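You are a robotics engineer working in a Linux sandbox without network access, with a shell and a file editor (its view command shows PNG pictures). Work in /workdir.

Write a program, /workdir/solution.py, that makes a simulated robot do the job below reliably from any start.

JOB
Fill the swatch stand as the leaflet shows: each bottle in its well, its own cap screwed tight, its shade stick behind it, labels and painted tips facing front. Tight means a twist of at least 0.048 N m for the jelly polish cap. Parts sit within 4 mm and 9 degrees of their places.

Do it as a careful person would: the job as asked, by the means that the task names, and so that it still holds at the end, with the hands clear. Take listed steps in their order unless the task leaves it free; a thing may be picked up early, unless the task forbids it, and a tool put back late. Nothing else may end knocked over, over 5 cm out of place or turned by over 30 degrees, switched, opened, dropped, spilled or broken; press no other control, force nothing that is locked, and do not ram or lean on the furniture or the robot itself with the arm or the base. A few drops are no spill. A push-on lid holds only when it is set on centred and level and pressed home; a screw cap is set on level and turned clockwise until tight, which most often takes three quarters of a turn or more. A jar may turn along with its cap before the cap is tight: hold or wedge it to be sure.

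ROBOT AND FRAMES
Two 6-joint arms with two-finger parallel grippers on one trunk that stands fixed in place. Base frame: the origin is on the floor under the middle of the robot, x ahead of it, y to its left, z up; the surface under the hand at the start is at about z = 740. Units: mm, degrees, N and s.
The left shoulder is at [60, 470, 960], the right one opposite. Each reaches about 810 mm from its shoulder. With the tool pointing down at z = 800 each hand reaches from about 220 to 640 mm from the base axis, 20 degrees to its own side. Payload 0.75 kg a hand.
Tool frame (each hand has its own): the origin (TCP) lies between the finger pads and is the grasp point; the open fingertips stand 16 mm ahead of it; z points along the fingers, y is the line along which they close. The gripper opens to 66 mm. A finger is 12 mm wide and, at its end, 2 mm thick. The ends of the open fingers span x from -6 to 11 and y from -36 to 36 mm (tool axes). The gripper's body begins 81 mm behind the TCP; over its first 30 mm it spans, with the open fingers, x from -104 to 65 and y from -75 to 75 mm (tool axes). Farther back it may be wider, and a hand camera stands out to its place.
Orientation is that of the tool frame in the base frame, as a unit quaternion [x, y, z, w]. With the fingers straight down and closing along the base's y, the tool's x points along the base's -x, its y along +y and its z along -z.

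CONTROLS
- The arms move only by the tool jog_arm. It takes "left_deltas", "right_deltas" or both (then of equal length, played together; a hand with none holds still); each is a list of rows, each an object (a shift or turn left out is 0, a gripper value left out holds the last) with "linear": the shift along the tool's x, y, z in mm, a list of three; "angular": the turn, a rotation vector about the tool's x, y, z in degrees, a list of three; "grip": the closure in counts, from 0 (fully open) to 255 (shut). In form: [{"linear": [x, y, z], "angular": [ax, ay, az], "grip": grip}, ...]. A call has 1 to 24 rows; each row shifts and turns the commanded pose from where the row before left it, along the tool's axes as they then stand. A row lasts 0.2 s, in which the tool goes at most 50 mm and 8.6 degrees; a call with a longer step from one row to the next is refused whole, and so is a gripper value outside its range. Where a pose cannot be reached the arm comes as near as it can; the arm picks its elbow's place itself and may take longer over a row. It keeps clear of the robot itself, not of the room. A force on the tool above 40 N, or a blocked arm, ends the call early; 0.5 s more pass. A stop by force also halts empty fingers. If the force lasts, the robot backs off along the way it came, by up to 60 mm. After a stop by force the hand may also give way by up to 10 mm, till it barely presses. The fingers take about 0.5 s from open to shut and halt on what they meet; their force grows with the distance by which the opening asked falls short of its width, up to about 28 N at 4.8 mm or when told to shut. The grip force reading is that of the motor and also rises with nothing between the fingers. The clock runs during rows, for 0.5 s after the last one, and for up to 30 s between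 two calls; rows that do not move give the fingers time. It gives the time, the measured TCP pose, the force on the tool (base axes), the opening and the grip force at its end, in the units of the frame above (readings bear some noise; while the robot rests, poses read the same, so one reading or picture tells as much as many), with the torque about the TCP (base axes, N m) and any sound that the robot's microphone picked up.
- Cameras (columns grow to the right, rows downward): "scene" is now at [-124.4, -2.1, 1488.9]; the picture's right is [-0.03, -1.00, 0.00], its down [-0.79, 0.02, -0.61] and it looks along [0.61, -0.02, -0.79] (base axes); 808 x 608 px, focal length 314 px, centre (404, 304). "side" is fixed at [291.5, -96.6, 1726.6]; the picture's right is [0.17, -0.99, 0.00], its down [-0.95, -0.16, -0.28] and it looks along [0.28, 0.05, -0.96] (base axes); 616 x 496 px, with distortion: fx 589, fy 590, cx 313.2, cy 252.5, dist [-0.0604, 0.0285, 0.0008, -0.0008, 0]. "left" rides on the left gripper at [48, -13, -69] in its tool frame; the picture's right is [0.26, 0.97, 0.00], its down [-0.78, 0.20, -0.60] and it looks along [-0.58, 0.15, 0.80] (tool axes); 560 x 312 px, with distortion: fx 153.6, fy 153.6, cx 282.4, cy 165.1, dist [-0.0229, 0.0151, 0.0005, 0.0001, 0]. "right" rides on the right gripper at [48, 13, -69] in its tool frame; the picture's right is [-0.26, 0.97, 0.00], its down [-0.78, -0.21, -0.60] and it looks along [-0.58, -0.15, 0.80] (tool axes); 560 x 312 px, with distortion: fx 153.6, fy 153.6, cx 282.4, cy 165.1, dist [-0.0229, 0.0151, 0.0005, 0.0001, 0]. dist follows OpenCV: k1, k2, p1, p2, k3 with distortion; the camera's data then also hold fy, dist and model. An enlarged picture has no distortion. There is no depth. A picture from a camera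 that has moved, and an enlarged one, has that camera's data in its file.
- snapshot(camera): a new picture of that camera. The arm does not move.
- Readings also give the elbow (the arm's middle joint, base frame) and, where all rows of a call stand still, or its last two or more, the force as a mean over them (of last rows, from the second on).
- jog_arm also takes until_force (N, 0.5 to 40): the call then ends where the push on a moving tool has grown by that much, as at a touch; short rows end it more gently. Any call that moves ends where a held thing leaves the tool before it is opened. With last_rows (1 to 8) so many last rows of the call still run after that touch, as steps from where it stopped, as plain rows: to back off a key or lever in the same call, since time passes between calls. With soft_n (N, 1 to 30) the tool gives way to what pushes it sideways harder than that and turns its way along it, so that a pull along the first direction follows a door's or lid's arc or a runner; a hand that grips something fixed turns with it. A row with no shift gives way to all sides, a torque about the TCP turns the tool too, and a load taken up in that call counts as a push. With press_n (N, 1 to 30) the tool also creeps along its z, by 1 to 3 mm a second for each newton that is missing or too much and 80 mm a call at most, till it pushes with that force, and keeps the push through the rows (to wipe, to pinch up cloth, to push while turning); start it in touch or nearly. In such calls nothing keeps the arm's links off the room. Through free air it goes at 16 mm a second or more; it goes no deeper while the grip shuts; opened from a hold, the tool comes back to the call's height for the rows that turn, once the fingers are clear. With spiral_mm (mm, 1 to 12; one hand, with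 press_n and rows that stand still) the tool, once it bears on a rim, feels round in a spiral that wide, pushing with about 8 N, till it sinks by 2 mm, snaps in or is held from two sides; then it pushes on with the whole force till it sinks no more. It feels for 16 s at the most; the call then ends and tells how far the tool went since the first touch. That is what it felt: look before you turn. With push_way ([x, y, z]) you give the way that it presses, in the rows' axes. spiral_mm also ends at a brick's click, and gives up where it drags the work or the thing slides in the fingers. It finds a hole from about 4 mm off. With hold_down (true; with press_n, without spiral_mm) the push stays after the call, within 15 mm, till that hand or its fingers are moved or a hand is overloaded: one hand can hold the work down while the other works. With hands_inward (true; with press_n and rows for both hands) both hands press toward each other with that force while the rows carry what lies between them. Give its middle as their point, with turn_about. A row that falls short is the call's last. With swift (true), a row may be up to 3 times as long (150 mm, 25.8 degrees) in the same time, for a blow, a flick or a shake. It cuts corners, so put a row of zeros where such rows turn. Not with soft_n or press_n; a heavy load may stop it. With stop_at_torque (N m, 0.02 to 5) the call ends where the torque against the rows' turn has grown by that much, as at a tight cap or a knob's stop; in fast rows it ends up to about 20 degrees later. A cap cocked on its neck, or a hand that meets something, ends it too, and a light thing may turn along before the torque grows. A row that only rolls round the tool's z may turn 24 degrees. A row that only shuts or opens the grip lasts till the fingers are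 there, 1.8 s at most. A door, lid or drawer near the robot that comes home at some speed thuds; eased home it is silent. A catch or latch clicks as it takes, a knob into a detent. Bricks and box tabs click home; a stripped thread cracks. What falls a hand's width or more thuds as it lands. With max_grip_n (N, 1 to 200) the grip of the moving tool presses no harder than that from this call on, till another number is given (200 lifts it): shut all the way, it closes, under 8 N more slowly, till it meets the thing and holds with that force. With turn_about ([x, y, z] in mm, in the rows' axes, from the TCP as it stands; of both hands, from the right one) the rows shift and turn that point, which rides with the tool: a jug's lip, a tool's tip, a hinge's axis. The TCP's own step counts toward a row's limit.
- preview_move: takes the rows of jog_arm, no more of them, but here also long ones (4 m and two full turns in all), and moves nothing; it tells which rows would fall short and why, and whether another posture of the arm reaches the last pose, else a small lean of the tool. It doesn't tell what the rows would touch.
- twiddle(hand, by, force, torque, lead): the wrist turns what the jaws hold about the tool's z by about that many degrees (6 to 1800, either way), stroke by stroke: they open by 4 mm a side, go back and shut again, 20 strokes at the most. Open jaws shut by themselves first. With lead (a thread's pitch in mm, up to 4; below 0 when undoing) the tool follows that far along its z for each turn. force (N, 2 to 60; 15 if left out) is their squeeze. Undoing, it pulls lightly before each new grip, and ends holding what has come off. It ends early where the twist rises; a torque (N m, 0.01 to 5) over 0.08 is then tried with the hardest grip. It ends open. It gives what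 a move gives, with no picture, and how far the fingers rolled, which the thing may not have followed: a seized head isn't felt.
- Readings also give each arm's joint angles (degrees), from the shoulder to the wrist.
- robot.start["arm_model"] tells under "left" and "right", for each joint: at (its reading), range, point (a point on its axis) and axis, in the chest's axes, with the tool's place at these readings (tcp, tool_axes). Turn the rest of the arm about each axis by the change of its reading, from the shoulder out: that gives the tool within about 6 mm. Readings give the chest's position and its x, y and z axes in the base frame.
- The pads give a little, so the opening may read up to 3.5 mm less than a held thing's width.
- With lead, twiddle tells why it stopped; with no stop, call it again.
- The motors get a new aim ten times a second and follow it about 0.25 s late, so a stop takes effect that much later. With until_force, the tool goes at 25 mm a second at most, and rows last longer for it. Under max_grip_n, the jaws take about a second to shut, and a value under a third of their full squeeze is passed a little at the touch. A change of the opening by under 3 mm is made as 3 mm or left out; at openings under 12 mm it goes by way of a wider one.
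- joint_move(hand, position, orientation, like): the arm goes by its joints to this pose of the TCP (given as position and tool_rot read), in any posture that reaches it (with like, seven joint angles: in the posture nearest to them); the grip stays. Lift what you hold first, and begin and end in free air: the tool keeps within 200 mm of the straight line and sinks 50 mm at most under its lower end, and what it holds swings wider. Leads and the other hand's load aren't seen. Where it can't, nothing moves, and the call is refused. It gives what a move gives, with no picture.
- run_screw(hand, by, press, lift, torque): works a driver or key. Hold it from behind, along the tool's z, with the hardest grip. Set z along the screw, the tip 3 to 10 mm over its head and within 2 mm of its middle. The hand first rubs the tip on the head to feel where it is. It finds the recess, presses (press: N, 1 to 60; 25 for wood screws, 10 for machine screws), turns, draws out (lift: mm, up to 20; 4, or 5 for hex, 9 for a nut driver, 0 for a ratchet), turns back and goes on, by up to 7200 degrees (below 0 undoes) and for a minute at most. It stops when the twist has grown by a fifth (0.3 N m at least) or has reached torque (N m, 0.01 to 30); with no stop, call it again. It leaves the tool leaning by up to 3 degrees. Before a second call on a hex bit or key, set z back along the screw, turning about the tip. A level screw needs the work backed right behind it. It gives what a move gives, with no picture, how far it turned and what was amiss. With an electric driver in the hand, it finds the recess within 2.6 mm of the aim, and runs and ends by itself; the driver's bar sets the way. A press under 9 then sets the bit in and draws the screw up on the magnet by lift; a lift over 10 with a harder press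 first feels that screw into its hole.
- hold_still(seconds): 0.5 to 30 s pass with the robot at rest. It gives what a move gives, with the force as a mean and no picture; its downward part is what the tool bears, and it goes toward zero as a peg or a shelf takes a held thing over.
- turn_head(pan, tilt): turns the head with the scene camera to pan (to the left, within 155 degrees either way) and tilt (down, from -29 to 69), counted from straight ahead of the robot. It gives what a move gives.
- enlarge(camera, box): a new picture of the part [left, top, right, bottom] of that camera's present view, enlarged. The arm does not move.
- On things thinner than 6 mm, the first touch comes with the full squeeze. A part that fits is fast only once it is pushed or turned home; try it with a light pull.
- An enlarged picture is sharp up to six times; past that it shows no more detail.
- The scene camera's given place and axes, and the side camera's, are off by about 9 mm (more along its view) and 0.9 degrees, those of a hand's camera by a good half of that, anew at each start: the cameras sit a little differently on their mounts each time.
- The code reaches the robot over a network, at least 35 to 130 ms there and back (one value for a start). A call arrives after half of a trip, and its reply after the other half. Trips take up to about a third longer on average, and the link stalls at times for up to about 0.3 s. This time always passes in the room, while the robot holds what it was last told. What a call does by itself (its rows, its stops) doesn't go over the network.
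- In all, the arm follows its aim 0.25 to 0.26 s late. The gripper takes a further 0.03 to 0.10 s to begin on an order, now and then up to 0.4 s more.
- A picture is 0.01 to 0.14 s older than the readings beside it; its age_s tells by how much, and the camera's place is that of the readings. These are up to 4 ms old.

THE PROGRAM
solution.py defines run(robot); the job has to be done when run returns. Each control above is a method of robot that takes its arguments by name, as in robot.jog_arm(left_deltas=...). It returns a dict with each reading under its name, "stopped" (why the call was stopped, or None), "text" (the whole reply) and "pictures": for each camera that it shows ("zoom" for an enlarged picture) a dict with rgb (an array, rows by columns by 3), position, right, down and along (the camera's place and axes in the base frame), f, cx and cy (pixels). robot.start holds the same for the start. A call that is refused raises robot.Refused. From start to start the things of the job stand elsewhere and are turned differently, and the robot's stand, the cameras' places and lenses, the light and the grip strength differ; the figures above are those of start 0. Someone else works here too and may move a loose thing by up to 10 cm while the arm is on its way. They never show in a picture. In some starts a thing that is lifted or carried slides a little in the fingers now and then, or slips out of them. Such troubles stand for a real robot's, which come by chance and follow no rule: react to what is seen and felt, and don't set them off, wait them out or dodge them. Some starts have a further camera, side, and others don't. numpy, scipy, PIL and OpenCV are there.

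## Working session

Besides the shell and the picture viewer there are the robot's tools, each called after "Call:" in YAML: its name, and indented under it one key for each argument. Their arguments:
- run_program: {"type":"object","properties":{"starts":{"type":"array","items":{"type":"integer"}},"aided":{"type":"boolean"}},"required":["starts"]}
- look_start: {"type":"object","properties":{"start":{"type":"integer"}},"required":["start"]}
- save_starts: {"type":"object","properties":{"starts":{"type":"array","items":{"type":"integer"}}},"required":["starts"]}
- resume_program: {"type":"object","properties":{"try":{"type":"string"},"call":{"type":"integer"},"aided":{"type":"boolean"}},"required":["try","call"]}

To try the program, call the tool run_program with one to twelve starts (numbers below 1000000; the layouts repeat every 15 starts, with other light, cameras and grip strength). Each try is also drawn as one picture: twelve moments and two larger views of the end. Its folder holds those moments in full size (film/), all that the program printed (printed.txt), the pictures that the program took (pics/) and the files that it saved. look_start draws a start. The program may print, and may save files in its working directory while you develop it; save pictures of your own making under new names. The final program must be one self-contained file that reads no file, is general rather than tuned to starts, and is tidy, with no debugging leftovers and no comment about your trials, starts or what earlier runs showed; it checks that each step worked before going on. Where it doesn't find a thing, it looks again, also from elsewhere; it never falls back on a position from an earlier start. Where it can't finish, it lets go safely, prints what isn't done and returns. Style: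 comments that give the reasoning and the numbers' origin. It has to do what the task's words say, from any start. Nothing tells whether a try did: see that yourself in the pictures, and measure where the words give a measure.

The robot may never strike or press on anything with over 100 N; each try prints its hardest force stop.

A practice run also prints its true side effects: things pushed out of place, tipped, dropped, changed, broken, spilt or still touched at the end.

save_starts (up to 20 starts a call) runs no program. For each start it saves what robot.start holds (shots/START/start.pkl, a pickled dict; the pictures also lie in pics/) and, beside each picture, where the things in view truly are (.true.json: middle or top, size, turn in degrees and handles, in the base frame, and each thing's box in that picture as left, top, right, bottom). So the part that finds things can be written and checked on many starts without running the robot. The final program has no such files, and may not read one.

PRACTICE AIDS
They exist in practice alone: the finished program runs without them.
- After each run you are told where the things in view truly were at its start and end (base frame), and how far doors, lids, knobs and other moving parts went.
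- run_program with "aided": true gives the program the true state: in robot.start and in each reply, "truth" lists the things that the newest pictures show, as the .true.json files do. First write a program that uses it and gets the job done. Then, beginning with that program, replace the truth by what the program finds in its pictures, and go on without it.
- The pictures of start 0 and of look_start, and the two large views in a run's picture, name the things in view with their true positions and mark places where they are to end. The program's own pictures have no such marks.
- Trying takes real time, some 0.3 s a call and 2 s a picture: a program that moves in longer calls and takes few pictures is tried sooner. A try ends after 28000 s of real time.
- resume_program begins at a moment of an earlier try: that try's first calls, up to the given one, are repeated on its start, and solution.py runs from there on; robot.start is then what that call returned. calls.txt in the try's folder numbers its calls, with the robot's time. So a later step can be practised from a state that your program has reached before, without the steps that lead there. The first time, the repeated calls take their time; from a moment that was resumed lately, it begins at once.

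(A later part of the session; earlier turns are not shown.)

```bash
cd /workdir; cat src/c_vision.py src/d_arm.py
```

```text
# --------------------------------------------------------------------------------------
# Seeing: the outlines of the solids are laid onto the edges in a picture
# --------------------------------------------------------------------------------------
def camera_pose(picture):
    u, _, v = np.linalg.svd(np.array([picture['right'], picture['down'], picture['along']]).T)
    return pose(u @ v, picture['position'])


class Camera(Body):
    """grey is the colour of the bare table in it, by which its cast and brightness are evened out."""
    TABLE_GREY = 150

    def __init__(self, robot, name, bearer, place):
        super().__init__(bearer, place)
        self.robot, self.name, self.grey = robot, name, self.TABLE_GREY

    def look(self, focal=0, points=None):
        """A view of that focal length round points, or a wider one if it takes that to show them."""
        whole = self.robot.start['pictures'][self.name]
        size = np.array(whole['rgb'].shape[1::-1])
        local = Z[None] if points is None else apply(inverse(self.pose), points)
        pixels = (whole['f'] * local[:, :2] / local[:, 2:].clip(1) + (whole['cx'], whole['cy'])).clip(0, size)
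        span = size / np.clip(min(focal / whole['f'], *(size / (np.ptp(pixels, axis=0) + 1))), 1, 6)
        corner = np.clip((pixels.min(0) + pixels.max(0) - span) / 2, 0, size - span)
        corners = [int(value) for value in (*corner, *(corner + span))]
        return View(self.robot.enlarge(camera=self.name, box=corners)['pictures']['zoom'], self)


class View:
    """An enlarged picture; these have no distortion. It is good for as long as its camera stays."""

    def __init__(self, picture, camera):
        self.picture, self.camera = picture, camera
        self.image = (picture['rgb'] * (camera.TABLE_GREY / camera.grey)).astype(np.float32)
        self.size = np.array(self.image.shape[1::-1])
        self.focal = picture['f']
        self.centre = np.array([picture['cx'], picture['cy']]) - 0.5    # pixel middles
        self.shares = {}        # for each block in view, the share of its outline that was found

    @property
    def pose(self):
        return self.camera.pose

    @property
    def pixels(self):
        return np.dstack(np.meshgrid(*map(np.arange, self.size)))

    @cached_property
    def colours(self):
        """For each pixel its chroma and its shade: 0 for grey and white, -1 for other colours."""
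        smooth = cv2.GaussianBlur(self.image, (0, 0), 0.8)
        grey = smooth.mean(2)
        chroma = np.linalg.norm(smooth - grey[..., None], axis=2)
        hues = smooth @ HUES.T.astype(np.float32)
        plain = chroma < np.maximum(0.15 * grey, 11)        # what the cast and the grain make
        return chroma, np.select([plain, hues.max(2) > 0.9 * chroma], [0, hues.argmax(2)], -1)

    def cover(self, shapes):
        """Which pixels lie within the outlines of (solid, pose) pairs."""
        mask = np.zeros(self.image.shape[:2], np.uint8)
        for solid, frame in shapes:
            corners = self.project(apply(frame, solid.corners))[0].clip(-9999, 9999)
            cv2.fillConvexPoly(mask, cv2.convexHull(corners.round().astype(np.int32)), 1)
        return mask > 0

    def project(self, points):
        """Pixels and depths of points."""
        local = (points - self.pose[:3, 3]) @ self.pose[:3, :3]
        depth = np.maximum(local[..., 2], 1e-3)
        return self.centre + self.focal * local[..., :2] / depth[..., None], depth

    def shows(self, points, border=4):
        pixels, depth = self.project(points)
        return ((pixels > border) & (pixels < self.size - 1 - border)).all(-1) & (depth > 20)

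    def on_level(self, pixels, z):
        """The points at height z that these pixels show."""
        flat = (pixels - self.centre) / self.focal
        rays = np.concatenate([flat, np.ones_like(flat[..., :1])], -1) @ self.pose[:3, :3].T
        return self.pose[:3, 3] + rays * (z - self.pose[2, 3]) / rays[..., 2:]

    def sample(self, pixels, image=None):
        image = self.image if image is None else image
        grid = pixels.reshape(len(pixels), -1, 2).astype(np.float32)
        values = cv2.remap(image, grid, None, cv2.INTER_LINEAR, borderMode=cv2.BORDER_REPLICATE)
        return values.reshape(pixels.shape[:-1] + image.shape[2:])

    def normals(self, marks):
        """Pixels of outline marks, and the outward unit normals there."""
        pixels = self.project(marks[:, 0])[0]
        along = unit(self.project(marks[:, 0] + 0.05 * marks[:, 1])[0] - pixels)
        outward = self.project(marks[:, 0] + 0.05 * marks[:, 2])[0] - pixels
        normals = along[:, ::-1] * (1, -1)
        return pixels, normals * np.sign((normals * outward).sum(1, keepdims=True))

    def edges(self, marks, radius):
        """For each mark the nearest fitting edge within radius pixels: pixel, normal, weight."""
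        pixels, normals = self.normals(marks)
        across = np.arange(-radius - 3, radius + 3.1, 0.5)
        lines = pixels[:, None] + across[:, None] * normals[:, None]
        aside = 1.5 * normals[:, None, ::-1] * (1, -1)
        profile = sum(self.sample(lines + k * aside) for k in (-1, 0, 1)) / 3
        slope = 2 * gaussian_filter1d(profile, 1.6, axis=1, order=1)
        step = marks[:, 3:]
        strength = np.where(step.any(2), (slope * step).sum(2).clip(0), np.linalg.norm(slope, axis=2))
        peaks = (strength >= np.roll(strength, 1, 1)) & (strength > np.roll(strength, -1, 1))
        merit = (np.sqrt(strength) * np.exp(-0.5 * (across / radius) ** 2)
                 * (peaks & (abs(across) <= radius)))
        best, rows = merit.argmax(1).clip(1, len(across) - 2), np.arange(len(marks))
        before, peak, after = (strength[rows, best + k] for k in (-1, 0, 1))
        vertex = (0.5 * (before - after) / np.minimum(before - 2 * peak + after, -1e-6)).clip(-1, 1)
        # The grain makes slopes of about one grey level a pixel; ten are a clear edge.
        weights = ((peak - 1.5) / 10).clip(0, 1) * (merit.max(1) > 0)
        return pixels + (across[best] + vertex / 2)[:, None] * normals, normals, weights

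    def evidence(self, marks, points, blur):
        """How well the marks lie on edges (0 to 1), for many sets of their points."""
        pixels, steps = self.project(points)[0], marks[:, 3]
        left, top = low = (pixels.min((0, 1)) - 4 * blur).clip(0, self.size - 8).astype(int)
        right, bottom = (pixels.max((0, 1)) + 4 * blur).clip(low + 8, self.size).astype(int)
        smooth = cv2.GaussianBlur(self.image[top:bottom, left:right], (0, 0), blur)
        normals, fit = self.normals(marks)[1], np.zeros(points.shape[:2])
        for step in np.unique(steps, axis=0):
            chosen = (steps == step).all(1)
            channel = smooth @ (step if step.any() else unit(LIGHTER)).astype(np.float32)
            across, down = (cv2.Sobel(channel, -1, *order, scale=blur / 8) for order in ((1, 0), (0, 1)))
            slopes = np.dstack([across, down]) / np.sqrt(across ** 2 + down ** 2 + 9)[..., None]
            slope = np.einsum('smk,mk->sm', self.sample(pixels[:, chosen] - low, slopes), normals[chosen])
            fit[:, chosen] = slope.clip(0) ** 2 if step.any() else 0.6 * slope ** 2
        return fit * ((pixels > 0) & (pixels < self.size)).all(-1)


def moved(frame, marks):
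    """Outline marks after a motion."""
    result = marks.copy()
    result[:, :3] = marks[:, :3] @ frame[:3, :3].T
    result[:, 0] += frame[:3, 3]
    return result


def hidden(eye, points, screens):
    """Which points are hidden from eye by any of the (solid, pose) pairs."""
    result = np.zeros(len(points), bool)
    middles = np.array([apply(frame, solid.middle) - eye for solid, frame in screens]).reshape(-1, 3)
    asides = (middles ** 2).sum(1)[:, None] - (middles @ unit(points - eye).T) ** 2
    for (solid, frame), aside in zip(screens, asides):
        near = aside < solid.radius ** 2
        if near.any():
            back = inverse(frame)
            result[near] |= solid.hides(apply(back, eye), apply(back, points[near]))
    return result


def visible_marks(view, solids, frame, screens, alike=False):
    """The outline marks that a view shows of solids at a pose. Between solids that are alike
    in colour there is no edge."""
    eye = apply(inverse(frame), view.pose[:3, 3])
    marks = [solid.outline(eye) for solid in solids]
    if alike:
        marks = [m[~np.any([other.hides(eye, m[:, 0], 9 if (other.step == solid.step).all() else 1)
                            for other in solids], 0)] for solid, m in zip(solids, marks)]
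    marks = moved(frame, np.concatenate(marks))
    marks = marks[view.shows(marks[:, 0])]
    return marks[~hidden(view.pose[:3, 3], marks[:, 0], screens)]


def pixel_rates(view, points, normals, pivot):
    """How fast points move along the normals in the picture as a twist about pivot grows."""
    pixels, depth = view.project(points)
    outward = ((pixels - view.centre) * normals).sum(1)
    rates = np.c_[view.focal * normals, -outward] / depth[:, None] @ view.pose[:3, :3].T
    return np.c_[np.cross(points - pivot, rates) * RAD, rates]


def sweep(view, marks, middle, reach):
    """The level motion that lays marks best on edges, of all within reach mm and 30 degrees."""
    marks = marks[::1 + len(marks) // 250]
    steps = np.linspace(-reach, reach, 71)
    places, best = grid(steps, steps, [0]), (-1, None)
    for yaw in range(-30, 31, 2):
        turned = motion(np.r_[yaw * Z, 0 * Z], middle)
        fits = view.evidence(moved(turned, marks), apply(turned, marks[:, 0]) + places[:, None], 2.5).mean(1)
        if fits.max() > best[0]:
            best = fits.max(), shift(places[fits.argmax()]) @ turned
    return best[1]


def rough_twist(view, marks, pivot, doubt):
    """Find the twist that lays marks on edges by drawing many and breeding from the best."""
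    random = np.random.default_rng(0)
    marks = marks[random.permutation(len(marks))[:200]]
    rates = pixel_rates(view, marks[:, 0], view.normals(marks)[1], pivot)
    stiffness, best, scatter = np.linalg.inv(doubt), np.zeros((1, 6)), doubt
    for stage in range(7):
        width = math.sqrt(np.percentile((rates @ scatter * rates).sum(1), 75))      # in pixels
        if width < 1.5:
            break
        count = int(np.clip(150 * width, 400, 800 if stage else 3000))
        twists = best[random.integers(len(best), size=count)]
        twists[len(best):] += random.multivariate_normal(
            np.zeros(6), scatter / (4 if stage else 1), count - len(best), check_valid='ignore')
        turns = Rotation.from_rotvec(-twists[:, :3] * RAD).as_matrix()
        fits = view.evidence(marks, (marks[:, 0] - pivot) @ turns + pivot + twists[:, None, 3:],
                             np.clip(width / 3, 1, 7))
        merit = min(len(marks), 100) * fits.mean(1) - 0.5 * (twists @ stiffness * twists).sum(1)
        best = twists[np.argsort(-merit)[:30]]
        scatter = np.cov(best.T) + doubt / 2000
    return best[0]


def align(view, marks_at, pivot, doubt):
    """Move a model onto the edges in a view.

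    marks_at(twist) gives the model's visible marks after a twist about pivot, whose covariance is
    doubt. Gives the twist, its new covariance and the share of the marks that then lie on edges.
    """
    twist, stiffness = np.zeros(6), np.linalg.inv(doubt)
    for radius in (None, 5, 3, 2):
        marks = marks_at(twist)
        if len(marks) < 8:
            return np.zeros(6), doubt, 0.0
        if not radius:
            twist = rough_twist(view, marks, pivot, doubt)
            continue
        unmoved = apply(inverse(motion(twist, pivot)), marks[:, 0])
        found, normals, clarity = view.edges(marks, radius)
        # Blur and the model's own faults shift all edges of a neighbourhood alike, outward or
        # inward, by about 0.3 pixels or 0.15 mm.
        bias = np.hypot(0.3, 0.15 * view.focal / view.project(marks[:, 0])[1])
        shared = np.outer(bias, bias) * np.exp(-cdist(unmoved, unmoved, 'sqeuclidean') / 400)
        for _ in range(4):
            points = apply(motion(twist, pivot), unmoved)
            rates = pixel_rates(view, points, normals, pivot + twist[3:])
            misses = ((found - view.project(points)[0]) * normals).sum(1)
            weights = clarity / (1 + (4 * misses / radius) ** 2)        # these shut out false edges
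            weighted = np.linalg.solve(shared + np.diag(1 / (weights + 1e-6)), rates).T
            covariance = np.linalg.inv(weighted @ rates + stiffness)
            twist = twist + covariance @ (weighted @ misses - stiffness @ twist)
    return twist, covariance, float(np.mean((clarity > 0.1) & (abs(misses) < 1.2)))


# --------------------------------------------------------------------------------------
# The arm
# --------------------------------------------------------------------------------------
UPPER_ARM, ELBOW_BEND = math.hypot(60, 300), math.atan2(60, 300)
FOREARM, HAND = 300.0, 199.8        # link lengths, as in robot.start['arm_model']
# Joint ranges, a little inside of the told ones. The elbow stays off 11, where the arm is
# stretched, and the wrist's bend off zero, where its two rolls flip. A degree counts the more
# the farther it moves the hand.
LOWEST = np.array([-171, -100, 18, -171, 14, -171])
HIGHEST = np.array([171, 69, 174, 171, 120, 171])
WEIGHTS = np.array([2.5, 2.5, 0.7, 1, 1, 1])


class Trouble(Exception):
    """A step did not work out."""


def shoulder_of(side):
    return np.array([60, side * 470, 960])


def chain(side, joints):
    """Tool pose in the base frame, and a point and the axis of each joint."""
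    steps = ((-side * Z, shoulder_of(side)), (Y, (0, 0, 0)), (Y, (60, 0, 300)),
             (-side * Z, (0, 0, FOREARM)), (Y, (0, 0, 0)), (-side * Z, (0, 0, 0)))
    frame, points, axes = np.eye(4), [], []
    for (axis, offset), angle in zip(steps, joints):
        frame = frame @ pose(turn(axis * angle), offset)
        points.append(frame[:3, 3])
        axes.append(frame[:3, :3] @ axis)
    return frame @ shift(HAND * Z), np.array(points), np.array(axes)


def joints_of(side, tool):
    """The joint angles for tool poses in the base frame; out of reach, the arm is stretched."""
    x, y, z = np.moveaxis(tool[..., :3, 3] - HAND * tool[..., :3, 2] - shoulder_of(side), -1, 0)
    span = np.sqrt(x * x + y * y + z * z).clip(50, UPPER_ARM + FOREARM - 0.01)
    waist = np.arctan2(y, x)
    upper = np.arctan2(np.hypot(x, y), z) - np.arccos((UPPER_ARM ** 2 + span ** 2 - FOREARM ** 2) / (2 * UPPER_ARM * span))
    fore = upper + np.arccos((span ** 2 - UPPER_ARM ** 2 - FOREARM ** 2) / (2 * UPPER_ARM * FOREARM))
    # The tool's x and z axes as seen from the forearm give the wrist's three angles.
    ahead, aside, up = np.moveaxis(tool[..., :3, :3], (-2, -1), (0, 1))
    ahead, aside = np.cos(waist) * ahead + np.sin(waist) * aside, np.cos(waist) * aside - np.sin(waist) * ahead
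    across, along = np.cos(fore) * ahead - np.sin(fore) * up, np.sin(fore) * ahead + np.cos(fore) * up
    return np.stack([-side * waist, upper - ELBOW_BEND, fore - upper + ELBOW_BEND,
                     -side * np.arctan2(aside[2], across[2]), np.arccos(along[2].clip(-1, 1)),
                     -side * np.arctan2(along[1], -along[0])], -1) / RAD


def eased(count):
    """Shares of a way that start and stop gently."""
    shares = np.arange(1, count + 1) / count
    return shares ** 2 * (3 - 2 * shares)


def glide(start, end, count):
    return [start + share * (end - start) for share in eased(count)]


class Hand(Body):
    """Its place on the wrist is what the joints' biases leave unexplained. That changes with the
    posture, so it fades as the arm moves on."""
    DOUBT = spread(0.25, 0.9)
    middle, opening = PINCH, 66

    def marks(self, view, screens):
        marks = np.concatenate([visible_marks(view, [solid], frame, [])
                                for solid, frame in finger_shapes(self.pose, self.opening, FINGER_ENDS)])
        return marks[apply(inverse(self.pose), marks[:, 0])[:, 2] > -19]

    def fade(self, kept):
        self.place = between(HERE, self.place, kept)
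        self.scale_doubt(kept)
        self.loosen((1 - kept ** 2) * self.DOUBT)
        self.belief.refresh()


class Arm(Body):
    """One arm. As a body it is the wrist, and its place is the bias of each joint's reading.

    A joint comes to rest off its command: by a sag, and by its friction against the way in which
    it last went (both measured in free air). The commands are sent ahead by these.
    """
    SAG = np.array([0, 1.03, 0.26, 0, 0.16, 0])
    FRICTION = np.array([0.14, 0.93, 0.34, 0.16, 0.26, 0.18])
    WEIGHT = np.array([0, 0.52, 0, 0, 0, 0])                    # more of both, times the shoulder's sine
    SMALLEST = np.array([0.03, 0.03, 0.06, 0.2, 0.1, 0.3])      # steps of about 0.3 mm at the fingers
    SMOOTH = np.array([0.45, 1.2, 1.5, 1.5, 1.5, 0.1])          # over shorter ways they move in jerks

    def __init__(self, robot, belief, name):
        self.robot, self.name, self.side = robot, name, 1 if name == 'left' else -1
        self.joints, self.ways, self.surplus = np.zeros((3, 6))
        super().__init__(Body(belief), np.zeros(6))
        self.base, self.hand = self.bearer, Hand(self)
        belief.doubt[self.span, self.span] = np.diag(np.array([0.3, 1, 1.2, 3, 2, 2.5]) ** 2)
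        self.read(robot.start)
        self.hand.fade(0)
        self.aim = None                         # the commanded pose, in the base frame
        self.camera = Camera(robot, name, self.hand, inverse(self.reading) @ camera_pose(robot.start['pictures'][name]))
        # Parked, the hand is out of the way, and its camera looks along the stand from the side.
        self.parked = joints_of(self.side, hand_pose((450, self.side * 380, 1060), -self.side * 78, 47))

    def refresh(self):
        tool, self.points, self.axes = chain(self.side, self.joints + self.place)
        self.pose = self.bearer.pose @ tool

    def correct(self, change):
        self.place = self.place + change

    def own_rates(self, pivot):
        points, axes = apply(self.base.pose, self.points), self.axes @ self.base.pose[:3, :3].T
        return np.c_[axes, np.cross(axes, pivot - points) * RAD].T

    def read(self, reply):
        self.reading = pose(Rotation.from_quat(reply[self.name + '_tool_rot']).as_matrix(),
                            reply[self.name + '_position'])
        # The joints read to 0.1 degrees, which is a millimetre at the hand; the position refines them.
        joints = np.delete(reply[self.name + '_joint angles'], 2)
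        tool, points, axes = chain(self.side, joints)
        rates = np.cross(axes, tool[:3, 3] - points).T * RAD
        self.joints = joints + np.linalg.pinv(rates) @ (self.reading - tool)[:3, 3]
        self.hand.opening = reply[self.name + '_gripper_width']
        self.torque = np.array(reply[self.name + '_wrist_torque'])
        self.belief.refresh()

    @property
    def tool(self):
        return self.hand.pose

    @property
    def load(self):
        return next((body for body in self.belief.bodies if body.bearer is self.hand and body.solids), None)

    def tool_at(self, joints):
        return self.base.pose @ chain(self.side, joints + self.place)[0] @ self.hand.place

    def joints_for(self, tool):
        return joints_of(self.side, inverse(self.base.pose) @ tool @ inverse(self.hand.place)) - self.place

    def reserve(self, tool):
        """How far all joints stay within their ranges at tool poses."""
        joints = self.joints_for(tool)
        return (WEIGHTS * np.minimum(joints - LOWEST, HIGHEST - joints)).min(-1)

    # ---- moving
    def wake(self):
        """Go to the parked pose by joint_move, since only then the commanded pose is known. It isn't
        at the start, and only roughly after a stop."""
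        self.aim = chain(self.side, self.parked)[0]
        self.read(self.robot.joint_move(hand=self.name, position=self.aim[:3, 3].tolist(),
                                        orientation=Rotation.from_matrix(self.aim[:3, :3]).as_quat().tolist(),
                                        like=np.insert(self.parked, 2, 0).tolist()))
        self.hand.fade(0)

    def rows_to(self, aim):
        """Rows that take the command to aim, within a row's limits of 50 mm and 8.6 degrees. They
        are rounded as the robot rounds them, or the command would drift off unnoticed."""
        twist, rows = twist_between(self.aim, aim), []
        count = math.ceil(max(np.linalg.norm(twist[:3]) / 8, np.linalg.norm(twist[3:]) / 48, 1e-6))
        for k in range(count):
            step = inverse(self.aim) @ between(self.aim, aim, 1 / (count - k))
            linear, angular = step[:3, 3].round(1), turn_of(step).round(2)
            self.aim = self.aim @ pose(turn(angular), linear)
            rows.append({'linear': linear.tolist(), 'angular': angular.tolist()})
        return rows

    def jog(self, rows, **options):
        for first in range(0, len(rows), 24):
            before = self.joints
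            reply = self.robot.jog_arm(**{self.name + '_deltas': rows[first:first + 24]}, **options)
            self.read(reply)
            way = np.linalg.norm(self.joints - before) / 60
            self.hand.fade(math.exp(-0.03 - way - way ** 2))
            if reply['stopped']:
                self.aim, self.surplus = self.reading, np.zeros(6)
                raise Trouble(f'the {self.name} arm was {reply["stopped"]}')

    def command_for(self, joints):
        weight = self.WEIGHT * math.sin(joints[1] * RAD)
        return joints - self.SAG - 2 * weight + self.ways * (self.FRICTION + weight) + self.surplus

    def follow(self, path):
        """Go through joint angles, a row for each."""
        rows, passed = [], self.joints
        for joints in np.clip(path, LOWEST - 2, HIGHEST):
            moving = abs(joints - passed) > self.SMALLEST
            self.ways, passed = np.where(moving, np.sign(joints - passed), self.ways), np.where(moving, joints, passed)
            rows += self.rows_to(chain(self.side, self.command_for(joints))[0])
        self.jog(rows + [{}])

    def swing(self, *stops):
        """Go from one set of joint angles to the next, at up to 150 mm and 35 degrees a second."""
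        path, self.surplus = [self.joints], np.zeros(6)
        for joints in stops:
            distance = np.linalg.norm(twist_between(self.tool_at(path[-1]), self.tool_at(joints))[3:])
            path += glide(path[-1], joints, 2 + int(max(distance / 20, abs(joints - path[-1]).max() / 4.5)))
        self.follow(path[1:])

    def straight(self, start, end, stride):
        """The joint angles along a straight way between tool poses, about stride mm apart."""
        twist = twist_between(start, end)
        count = 2 + int(max(np.linalg.norm(twist[3:]) / stride, np.linalg.norm(twist[:3]) / 4))
        return [self.joints_for(between(start, end, share)) for share in eased(count)]

    def line(self, tool, stride=6.0):
        self.follow(self.straight(self.tool, tool, stride))

    def run_up(self, tool, point, away):
        """Come to a pose from a start that lies away from it, to within a millimetre. For that all
        joints have to run a fair way; so the start is also turned a little about a point of the hand.
        Half of what a joint then misses by is made up for from there on."""
        end, pivot = self.joints_for(tool).clip(LOWEST, HIGHEST), apply(tool, point)
        turns = grid(range(-6, 7, 2), (-3, -1.5, 0, 1.5, 3), [0])[:, :2] @ np.array([Z, tool[:3, 1]])
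        starts = np.array([motion(np.r_[turned, away], pivot) @ tool for turned in turns])
        merits = ((abs(self.joints_for(starts) - end) / self.SMOOTH).clip(0, 1).sum(1)
                  - 0.05 * np.linalg.norm(turns, axis=1) + self.reserve(starts).clip(None, 0))
        path = self.straight(self.tool, starts[merits.argmax()], 7)
        self.follow(path + path[-1:] + glide(path[-1], end, 4 + int(np.linalg.norm(away) / 6)))
        self.surplus = (self.surplus + (end - self.joints) / 2).clip(-1, 1)

    def settle(self, tool, point, away, tolerance, tries=3):
        """Run up till a point of the hand is within tolerance of its place, along x, y and z."""
        for _ in range(tries):
            self.run_up(tool, point, away)
            if np.linalg.norm(twist_between(self.tool, tool, point)[3:] / tolerance) < 1:
                break

    def sink(self, point, depth, rock=0):
        """Lower a point by the shoulder alone; that leaves the other joints where they were set.
        Waist and elbow may meanwhile rock it twice round a circle of rock mm, which frees it from a rim."""
        rates, count = self.own_rates(point)[3:], 12 if rock else 4
        path = np.array(glide(self.joints, self.joints - np.eye(6)[1] * depth / rates[2, 1], count))
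        angles = np.arange(1, count)[:, None] * math.pi / 3 + (0, math.pi / 2)
        path[:-1, [0, 2]] += rock * np.sin(angles) / np.linalg.norm(rates[:2, [0, 2]], axis=0)
        self.follow(path)

    def open_to(self, width):
        if abs(width - self.hand.opening) > 2:
            self.jog([{'grip': round(255 * (1 - min(width, 66) / 66))}])

    def shut(self, force):
        self.jog([{'grip': 255}], max_grip_n=force)
```

```bash
cd /workdir; cat src/e_world.py
```

```text
# --------------------------------------------------------------------------------------
# What the robot knows of the table, and how it looks at it
# --------------------------------------------------------------------------------------
FLIP = pose(turn(180 * Z))
FOUND, GOOD, SURE = 0.35, 0.65, 0.8     # merits (0 to 1) with which a thing counts as found, and so on
CLOSE = 230         # the focal length at which a hand's camera shows a whole part and the stand
INK = 0.15          # strokes at least this deep are print
CREEP = spread(0.2, 0.15)       # how far a part may move from one look to the next
# Doubts of a part's place in the hand, in the tool's axes: just taken, and after a slide. The pads
# leave it freest to turn about the line along which they close.
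TAKEN, SLID = ((1.5, 3, 1.5), (0.8, 1, 0.8)), ((3, 7, 3), (3, 0.7, 3))


class World:
    def __init__(self, robot):
        self.belief = Belief()
        self.arms = [Arm(robot, self.belief, name) for name in ('left', 'right')]
        self.head = Body(self.belief)
        self.eye = Camera(robot, 'scene', self.head, HERE)
        self.kit = kit = Kit(self.belief)
        bottles = [Bottle(kit, shade) for shade in range(6)]
        self.parts = (bottles + [Cap(kit, shade, bottles[shade]) for shade in range(6)]
                      + [Stick(kit, shade) for shade in range(6)])
        self.clutter = []

    def obstacles(self, *without):
        """(solid, pose) of the blocks and of the parts that are not in a hand."""
        bodies = self.kit.blocks + [part for part in self.parts if part.at_rest]
        return [shape for body in bodies if body not in without for shape in body.shapes]

    def fences(self):
        """(solid, pose) of what else the hands have to keep off."""
        return [(solid, HERE) for solid in self.clutter + [LEAFLET]] + [(PLATFORM, self.arms[0].base.pose)]

    def screens(self, view, *without):
        """(solid, pose) of all that may be in a view's way."""
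        screens = self.obstacles(*without)
        for arm in self.arms:
            screens += finger_shapes(arm.tool, arm.hand.opening, FINGER_ENDS, FINGER_ROOTS)
            if arm.camera is not view.camera:
                screens += [(solid, arm.tool) for solid in PALM]
            if arm.load and arm.load not in without:
                screens += arm.load.shapes
        return screens

    # ---- learning from a view
    def fit(self, view, body):
        """Lay a body's outline onto a view's edges, and correct the belief by that. Gives the
        share of the outline that was found."""
        belief, frame, eye = self.belief, body.pose, view.pose
        before, pivot = belief.save(), apply(frame, body.middle)
        rates = body.rates(pivot) - view.camera.rates(pivot)
        doubt = rates @ belief.doubt @ rates.T + spread(0.002, 0.005)
        gain = belief.doubt @ rates.T @ np.linalg.inv(doubt)

        def take_in(twist):
            for _ in range(2):      # the second time for what is not linear
                seen = eye @ inverse(view.pose) @ body.pose
                belief.correct(gain @ twist_between(seen, motion(twist, pivot) @ frame, body.middle))

        def marks_at(twist):
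            take_in(twist)
            screens = self.screens(view, *[body] * (body in self.parts))
            marks = moved(eye @ inverse(view.pose), body.marks(view, screens))
            belief.restore(before)
            return marks

        twist, doubt_after, share = align(view, marks_at, pivot, doubt)
        take_in(twist)
        belief.doubt -= gain @ (doubt - doubt_after) @ gain.T
        return share

    def choose(self, trials, least=FOUND):
        """Go through trials, each of which changes the belief and yields a merit, till one is sure.
        The best one's belief is kept and its merit given; none below least counts."""
        before = self.belief.save()
        best, kept = 0.0, before
        for merit in trials:
            if merit > max(best, least):
                best, kept = merit, self.belief.save()
            self.belief.restore(before)
            if best >= SURE:
                break
        self.belief.restore(kept)
        return best

    def locate(self, view):
        """Learn from the blocks' outlines where the camera is and where they are. The block that
        shows most goes first. If they fit poorly, the camera is put in more doubt and the mat also
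        gets to go first, and a block that then fits far better elsewhere has been shoved."""
        def block_trials(block, doubtful):
            yield self.fit(view, block)
            if doubtful and block is not mat and counts[block] >= 60:
                block.loosen(sliding(1.5, 5))
                share = self.fit(view, block)
                yield 0.7 * share * (share > SURE)

        def trials(blocks):
            mat_first = sorted(blocks, key=lambda block: block is not mat)
            for order, doubtful in [(blocks, False), (mat_first, True)] + [(blocks, True)] * (blocks != mat_first):
                view.camera.bearer.loosen(spread(0.8, 5) * doubtful)
                for block in order:
                    block.loosen(sliding(0.02, 0.1) * (block is not mat))
                shares = {block: self.choose(block_trials(block, doubtful), 0.45) for block in order}
                merit = np.average(list(shares.values()), weights=[counts[block] for block in order])
                if doubtful:        # the farther the camera has to jump, the likelier the edges are false ones
                    merit /= 1.03 + np.linalg.norm(view.pose[:3, 3] - eye) / 80
                outcomes[merit] = shares
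                yield merit

        mat, screens, eye = self.kit.mat, self.screens(view), view.pose[:3, 3]
        counts = {block: count for block in self.kit.loose if (count := len(block.marks(view, screens))) >= 15}
        outcomes = {0: dict.fromkeys(counts, 0)}
        view.shares = outcomes[self.choose(trials(sorted(counts, key=counts.get, reverse=True)), 0.1) if counts else 0]
        return view

    def hand_view(self, arm, part=None):
        """Look with a hand's camera, at a part and what is below it if one is given."""
        if not part:
            return self.locate(arm.camera.look())
        corners = np.vstack([apply(frame, solid.corners) for solid, frame in part.shapes])
        distance = np.linalg.norm(corners[0] - arm.camera.pose[:3, 3])
        return self.locate(arm.camera.look(max(CLOSE, 1.4 * distance), np.vstack([corners + 8 * Z, corners - 20 * Z])))

    # ---- the kit
    def find_kit(self):
        """Find the kit anywhere on the table before the robot, and set the frame by it. Tells
        whether it was found."""
        def trials():
            self.head.move_to(self.belief, shift((-550, 0, TABLE_Z - 740)) @ told)      # the table is at about 740
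            marks = visible_marks(view, [block.solids[0] for block in self.kit.loose], HERE, [])
            self.head.move_to(self.belief, inverse(sweep(view, marks, 0 * Z, 210)) @ self.head.pose)
            self.head.loosen(spread(0.7, 8))        # the camera's told pose is off by about that
            self.head.loosen(sliding(1, 4), 0 * Z)
            for block in self.kit.loose[1:]:
                block.loosen(sliding(0.3, 1))
            self.locate(view)
            yield min(view.shares.get(block, 0) for block in self.kit.loose[:2])

        view = self.eye.look(600)
        told = camera_pose(view.picture)
        if not self.choose(trials(), 0.5):
            return False
        kit = told @ inverse(view.pose)
        for arm in self.arms:
            arm.base.move_to(self.belief, inverse(pose(turn(yaw_of(kit) * Z), kit[:3, 3])))     # the kit is level
            arm.base.loosen(spread((0.2, 0.2, 1), 15), 0 * Z)
        bare = view.project(grid(range(-200, -110, 10), range(-200, 200, 10), [TABLE_Z]))[0]
        self.eye.grey = np.median(view.sample(bare), 0)
        return True

    def find_blocks(self, view):
        """See that the blocks are where they were, and search round any that is not."""
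        def trials(block):
            marks = visible_marks(view, block.solids + block.patches, block.pose, [])
            block.move_to(block.bearer, sweep(view, marks, apply(block.pose, block.middle), 110) @ block.pose)
            block.loosen(sliding(1.5, 3))
            yield self.fit(view, block)

        for block, share in self.locate(view).shares.items():
            if share < 0.5:
                self.choose(trials(block), GOOD)

    def find_clutter(self, view):
        """Fence in the big coloured things beside the kit. On the side that faces the camera,
        which is the kit's side, their outline in the picture is their outline on the table."""
        ground = view.on_level(view.pixels, TABLE_Z)
        beside = (abs(ground[..., 1]) > 312) | (ground[..., 0] < MAT_FRONT - 2)
        near = (abs(ground[..., 1]) < 560) & (ground[..., 0] > -260) & (ground[..., 0] < 150)
        coloured = ((view.colours[1] != 0) & beside & near).astype(np.uint8)
        coloured = cv2.morphologyEx(coloured, cv2.MORPH_OPEN, np.ones((17, 17)))    # 27 mm: no part
        count, labels = cv2.connectedComponents(coloured)
        self.clutter = []
        for label in range(1, count):
            outline = cv2.convexHull(ground[labels == label][:, :2].astype(np.float32))
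            outline = cv2.approxPolyDP(outline, 2, True)[:, 0]
            self.clutter.append(Solid([(x, y, z) for x, y in outline for z in (TABLE_Z, 60)], spacing=6))

    def calibrate_camera(self, arm):
        """Find the camera's true place on the hand from the fingers' outlines at three openings,
        and the table's colour. The hand must be over the bare table."""
        def trials():
            arm.camera.loosen(spread(1.0, (4, 4, 8), arm.camera.pose[:3, :3]))
            shares = []
            for width in (66, 40, 20):
                arm.open_to(width)
                view = arm.camera.look(340, apply(arm.tool, [5 * Z]))
                shares.append(self.fit(view, arm.hand))
                if width == 66:
                    grey = np.percentile(view.picture['rgb'].reshape(-1, 3), 75, axis=0)
            arm.camera.grey = grey
            arm.camera.scale_doubt(0)
            yield min(shares)

        return self.choose(trials(), GOOD)

    # ---- judging a part's pose
    def ink(self, part, view, frame):
        """How deep the strokes are where a part's number should be (0 to 1); None if out of sight."""
        points, eye = apply(frame, part.printed[0]), view.pose[:3, 3]
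        if (unit(eye - points[0]) @ frame[:3, :3] @ part.printed[1] < 0.3 or not view.shows(points).all()
                or hidden(eye, points, self.screens(view, part)).mean() > 0.3):
            return None
        values = view.sample(view.project(points)[0]).mean(1)
        picture = values.reshape(len(np.unique(part.printed[0][:, 1])), -1)
        paper = cv2.morphologyEx(picture, cv2.MORPH_CLOSE, np.ones((7, 7)))
        return float(np.percentile(1 - picture / np.maximum(paper, 1), 85))

    def read_label(self, part, view):
        """A bottle has the same outline from behind: turn its pose round if the label says so."""
        if isinstance(part, Bottle) and not part.is_at(part.goal):
            front, back = self.ink(part, view, part.pose), self.ink(part, view, part.pose @ FLIP)
            if front is not None and front < INK or back is not None and back > INK:
                part.lay(part.pose @ FLIP, 0.3)

    def paint(self, part, view, strict=False):
        """Where a view has a part's colour. The navy stand has the hue of Ice, but less chroma."""
        chroma, shades = view.colours
        mask = shades == part.shade
        if strict and part.shade == 2:
            mask &= (chroma > 24) | ~view.cover(self.kit.stand.shapes)
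        return mask.astype(np.float32)

    def rims(self, part, view, frame, screens):
        """Pixels 1.3 mm inside and outside of the outline of a part's painted solids."""
        marks = visible_marks(view, part.solids[-2:], frame, screens, True)
        pixels, normals = view.normals(marks)
        offsets = normals * 1.3 * view.focal / view.project(marks[:, :1])[1]
        return pixels - offsets, pixels + offsets

    def likeness(self, part, view, mask, frame):
        """How far (0 to 1) a view has a part's colour and number where a pose has them."""
        inside = self.rims(part, view, frame, self.screens(view, part))[0]
        if len(inside) < 20 or not view.shows(apply(frame, part.painted), 20):
            return 0.0
        painted = view.sample(inside, view.cover([(solid, frame) for solid in part.stickers]).astype(np.float32)) < 0.1
        likeness = view.sample(inside, mask) @ painted / max(painted.sum(), 15)
        if isinstance(part, Stick) or (isinstance(part, Cap) and not part.shade):
            front, back = (self.ink(part, view, frame @ turned) for turned in (HERE, FLIP))
            if front is not None:
                likeness *= 1 if front > INK else 0.4
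            elif back is not None:      # a stick's back is blank, as are most false finds of white
                likeness *= 0.4 if back > INK else 0.9 if part.shade else 0.6
        return likeness

    def merit(self, part, view, mask):
        """Fit a part at rest to a view, and tell how sure it then is that it's there."""
        share = self.fit(view, part)
        self.read_label(part, view)
        if not any(map(part.is_at, part.seat_poses)) and gap(part.shapes, self.obstacles(part), 0) < -3:
            return 0.0
        # Grey is everywhere, so for a white part the outline counts twice.
        return share ** (1 if part.shade else 2) * self.likeness(part, view, mask, part.pose)

    # ---- searching for parts
    def unlike_surroundings(self, part, view, scale):
        """How far (0 to 1) each pixel stands out from the bare table, mat or block that it is on."""
        grey, result = view.image.mean(2), np.zeros(view.image.shape[:2], np.float32)
        taken = view.cover(self.screens(view, part, *self.kit.blocks) + [(solid, HERE) for solid in self.clutter])
        taken |= view.on_level(view.pixels, TABLE_Z)[..., 0] > LEAFLET.corners[:, 0].min()
        for block in self.kit.blocks[::-1]:
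            region = view.cover(block.shapes) | (block is self.kit.table)
            bare = cv2.erode((region & ~taken).astype(np.float32), np.ones((int(5 * scale),) * 2))
            usual, share = (cv2.blur(image, (int(70 * scale),) * 2) for image in (grey * bare, bare))
            usual /= share + 1e-6
            # On a dark top white is lighter; on a light one its shaded side is darker.
            result += bare * (np.where(usual > 110, abs(grey - usual), grey - usual) / 20).clip(0, 1)
            taken |= region
        return result

    def guesses(self, part, view, mask, rests):
        """The likeliest poses of a part in these rests, under the blobs of its colour that
        nothing else explains."""
        scale = view.focal / np.linalg.norm(view.pose[:3, 3] - view.on_level(view.size / 2, MAT_Z))
        printed = patch(WELLS[part.shade] + BAR, 4, 21) if part.shade else patch(BAR + 5 * X, 10, 142)
        alike = [shape for other in self.parts for shape in other.shapes if other is not part and other.shade == part.shade]
        mask = mask * ~view.cover(alike + [(printed, self.kit.stand.pose)] + [(solid, HERE) for solid in self.clutter])
        if not part.shade:
            mask = mask * self.unlike_surroundings(part, view, scale)
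        blobs = cv2.GaussianBlur(mask, (0, 0), 5 * scale) - cv2.blur(mask, (int(60 * scale),) * 2)
        peaks = np.argwhere((blobs > 0.15) & (blobs == cv2.dilate(blobs, np.ones((int(14 * scale),) * 2))))
        nudges = grid(range(-8, 9, 2), range(-8, 9, 2), [0])[:, None, :2] * scale
        fences, guesses = self.clutter + [LEAFLET], []
        for pixel, rest, block in product(peaks[np.argsort(-blobs[tuple(peaks.T)])][:10, ::-1],
                                          rests, self.kit.blocks[:4]):
            height = apply(part.resting(rest, part.painted, Z, block.top), part.painted)[2]
            over = view.on_level(pixel, height)
            tried = []
            for yaw in range(0, 180 if rest[2, 2] > 0.9 else 360, 15):
                frame = part.resting(turn(yaw * Z) @ rest, part.painted, over, block.top)
                spot = apply(frame, part.middle) * (1, 1, 0)
                if self.kit.block_under(spot) is not block or min(fence.distance(spot) for fence in fences) < -5:
                    continue
                inside, outside = self.rims(part, view, frame, [])
                if len(inside) >= 25:
                    fits = (view.sample(inside + nudges, mask) - view.sample(outside + nudges, mask)).mean(1)
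                    nudge = view.on_level(pixel + nudges[fits.argmax(), 0], height) - over
                    tried.append((fits.max(), shift(nudge) @ frame))
            guesses += sorted(tried, key=lambda guess: -guess[0])[:3]
        return [frame for fit, frame in sorted(guesses, key=lambda guess: -guess[0])[:12] if fit > 0.15]

    def track(self, part, view):
        """Trials of a part at rest where it last was."""
        mask = self.paint(part, view)
        part.loosen(CREEP)
        yield self.merit(part, view, mask)
        part.lay(part.pose, 1.6)
        yield 0.9 * self.merit(part, view, mask)

    def search(self, part, views, rests):
        """Trials of a part where it last was and in its free seats or, given rests, anywhere."""
        for view in views:
            mask = self.paint(part, view, True)
            if rests:
                guesses = self.guesses(part, view, mask, rests)
            else:
                if part.bearer and view.shows(apply(part.pose, part.painted), 20):
                    yield from self.track(part, view)
                guesses = [seat for seat in part.seat_poses if not any(other.is_at(seat) for other in self.parts)]
            for guess in guesses:
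                if self.likeness(part, view, mask, guess) > FOUND:
                    part.lay(guess)
                    yield self.merit(part, view, mask)

    def find(self, parts, views):
        """Find parts in views, trying the likelier things first. White comes last, since it is
        told from its surroundings only once the rest is known. A part that was seen from near by
        to be in its place needs less to be believed there."""
        merits = {}
        for part in sorted(parts, key=lambda part: not part.shade):
            placed = part.is_at(part.goal)
            merits[part] = self.choose(self.search(part, views, None), FOUND / (2 if placed else 1))
            if not merits[part]:
                part.move_to(None)
            elif placed and part.is_at(part.goal):
                merits[part] += 1
        for rests in (slice(1), slice(1), slice(1, None)):      # twice, since parts hide each other
            for part in [part for part, merit in merits.items() if merit < GOOD]:
                least = max(1.25 * merits[part], FOUND)
                merits[part] = self.choose(self.search(part, views, part.rests[rests]), least) or merits[part]
        return merits

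    def survey(self):
        """Find the blocks and all loose parts with the head's camera; the arms must be parked.
        What is not clearly seen on the mat or near it is looked for all round it."""
        view = self.eye.look(600)
        self.find_blocks(view)
        self.find_clutter(view)
        views, wanted = [], [part for part in self.parts if part.at_rest or not part.bearer]
        for places in (grid([20], (220, 0, -240), [0]), grid((-170, 20), (420, 150, -150, -420), [0])):
            views += [self.locate(self.eye.look(1600, [place])) for place in places]
            wanted = [part for part, merit in self.find(wanted, views).items() if merit < GOOD]
            if not wanted:
                break

    # ---- following a part from near by
    def watch(self, part, arm, anew=False):
        """Look at a part at rest with a hand's camera, and correct its place. Looked at anew, it
        may turn out to lie otherwise or elsewhere."""
        view = self.hand_view(arm, part)
        if not (self.find([part], [view])[part] if anew else self.choose(self.track(part, view), FOUND / 2)):
            raise Trouble(f'{part.name} is not where it was thought to be')
        return view

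    def watch_load(self, arm, across=False):
        """Look at what a hand holds, and correct its place in the hand. Earlier looks count on,
        since they may have shown what is now hidden, unless a slide fits clearly better.

        The hand's own camera lies in the plane in which a part swings between the fingers, and
        hardly sees that swing. The parked hand's camera sees it from across the table.
        """
        def trials():
            slid = spread(*SLID, arm.tool[:3, :3])
            for doubt, weight in ((CREEP, 1), (slid, 0.9), (9 * slid, 0.82)):
                part.loosen(doubt, apply(arm.tool, PINCH))
                yield weight * np.mean([self.fit(view, part) for view in views])

        part = arm.load
        views = [self.hand_view(arm, part)]
        if across:
            before, view = self.belief.save(), self.hand_view(self.arms[arm is self.arms[0]], part)
            if view.shares.get(self.kit.stand) and len(part.marks(view, self.screens(view, part))) >= 25:
                views.insert(0, view)
            else:
                self.belief.restore(before)
        if not self.choose(trials()):
            raise Trouble(f'{part.name} does not show in the {arm.name} hand')
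        return views[-1]
```

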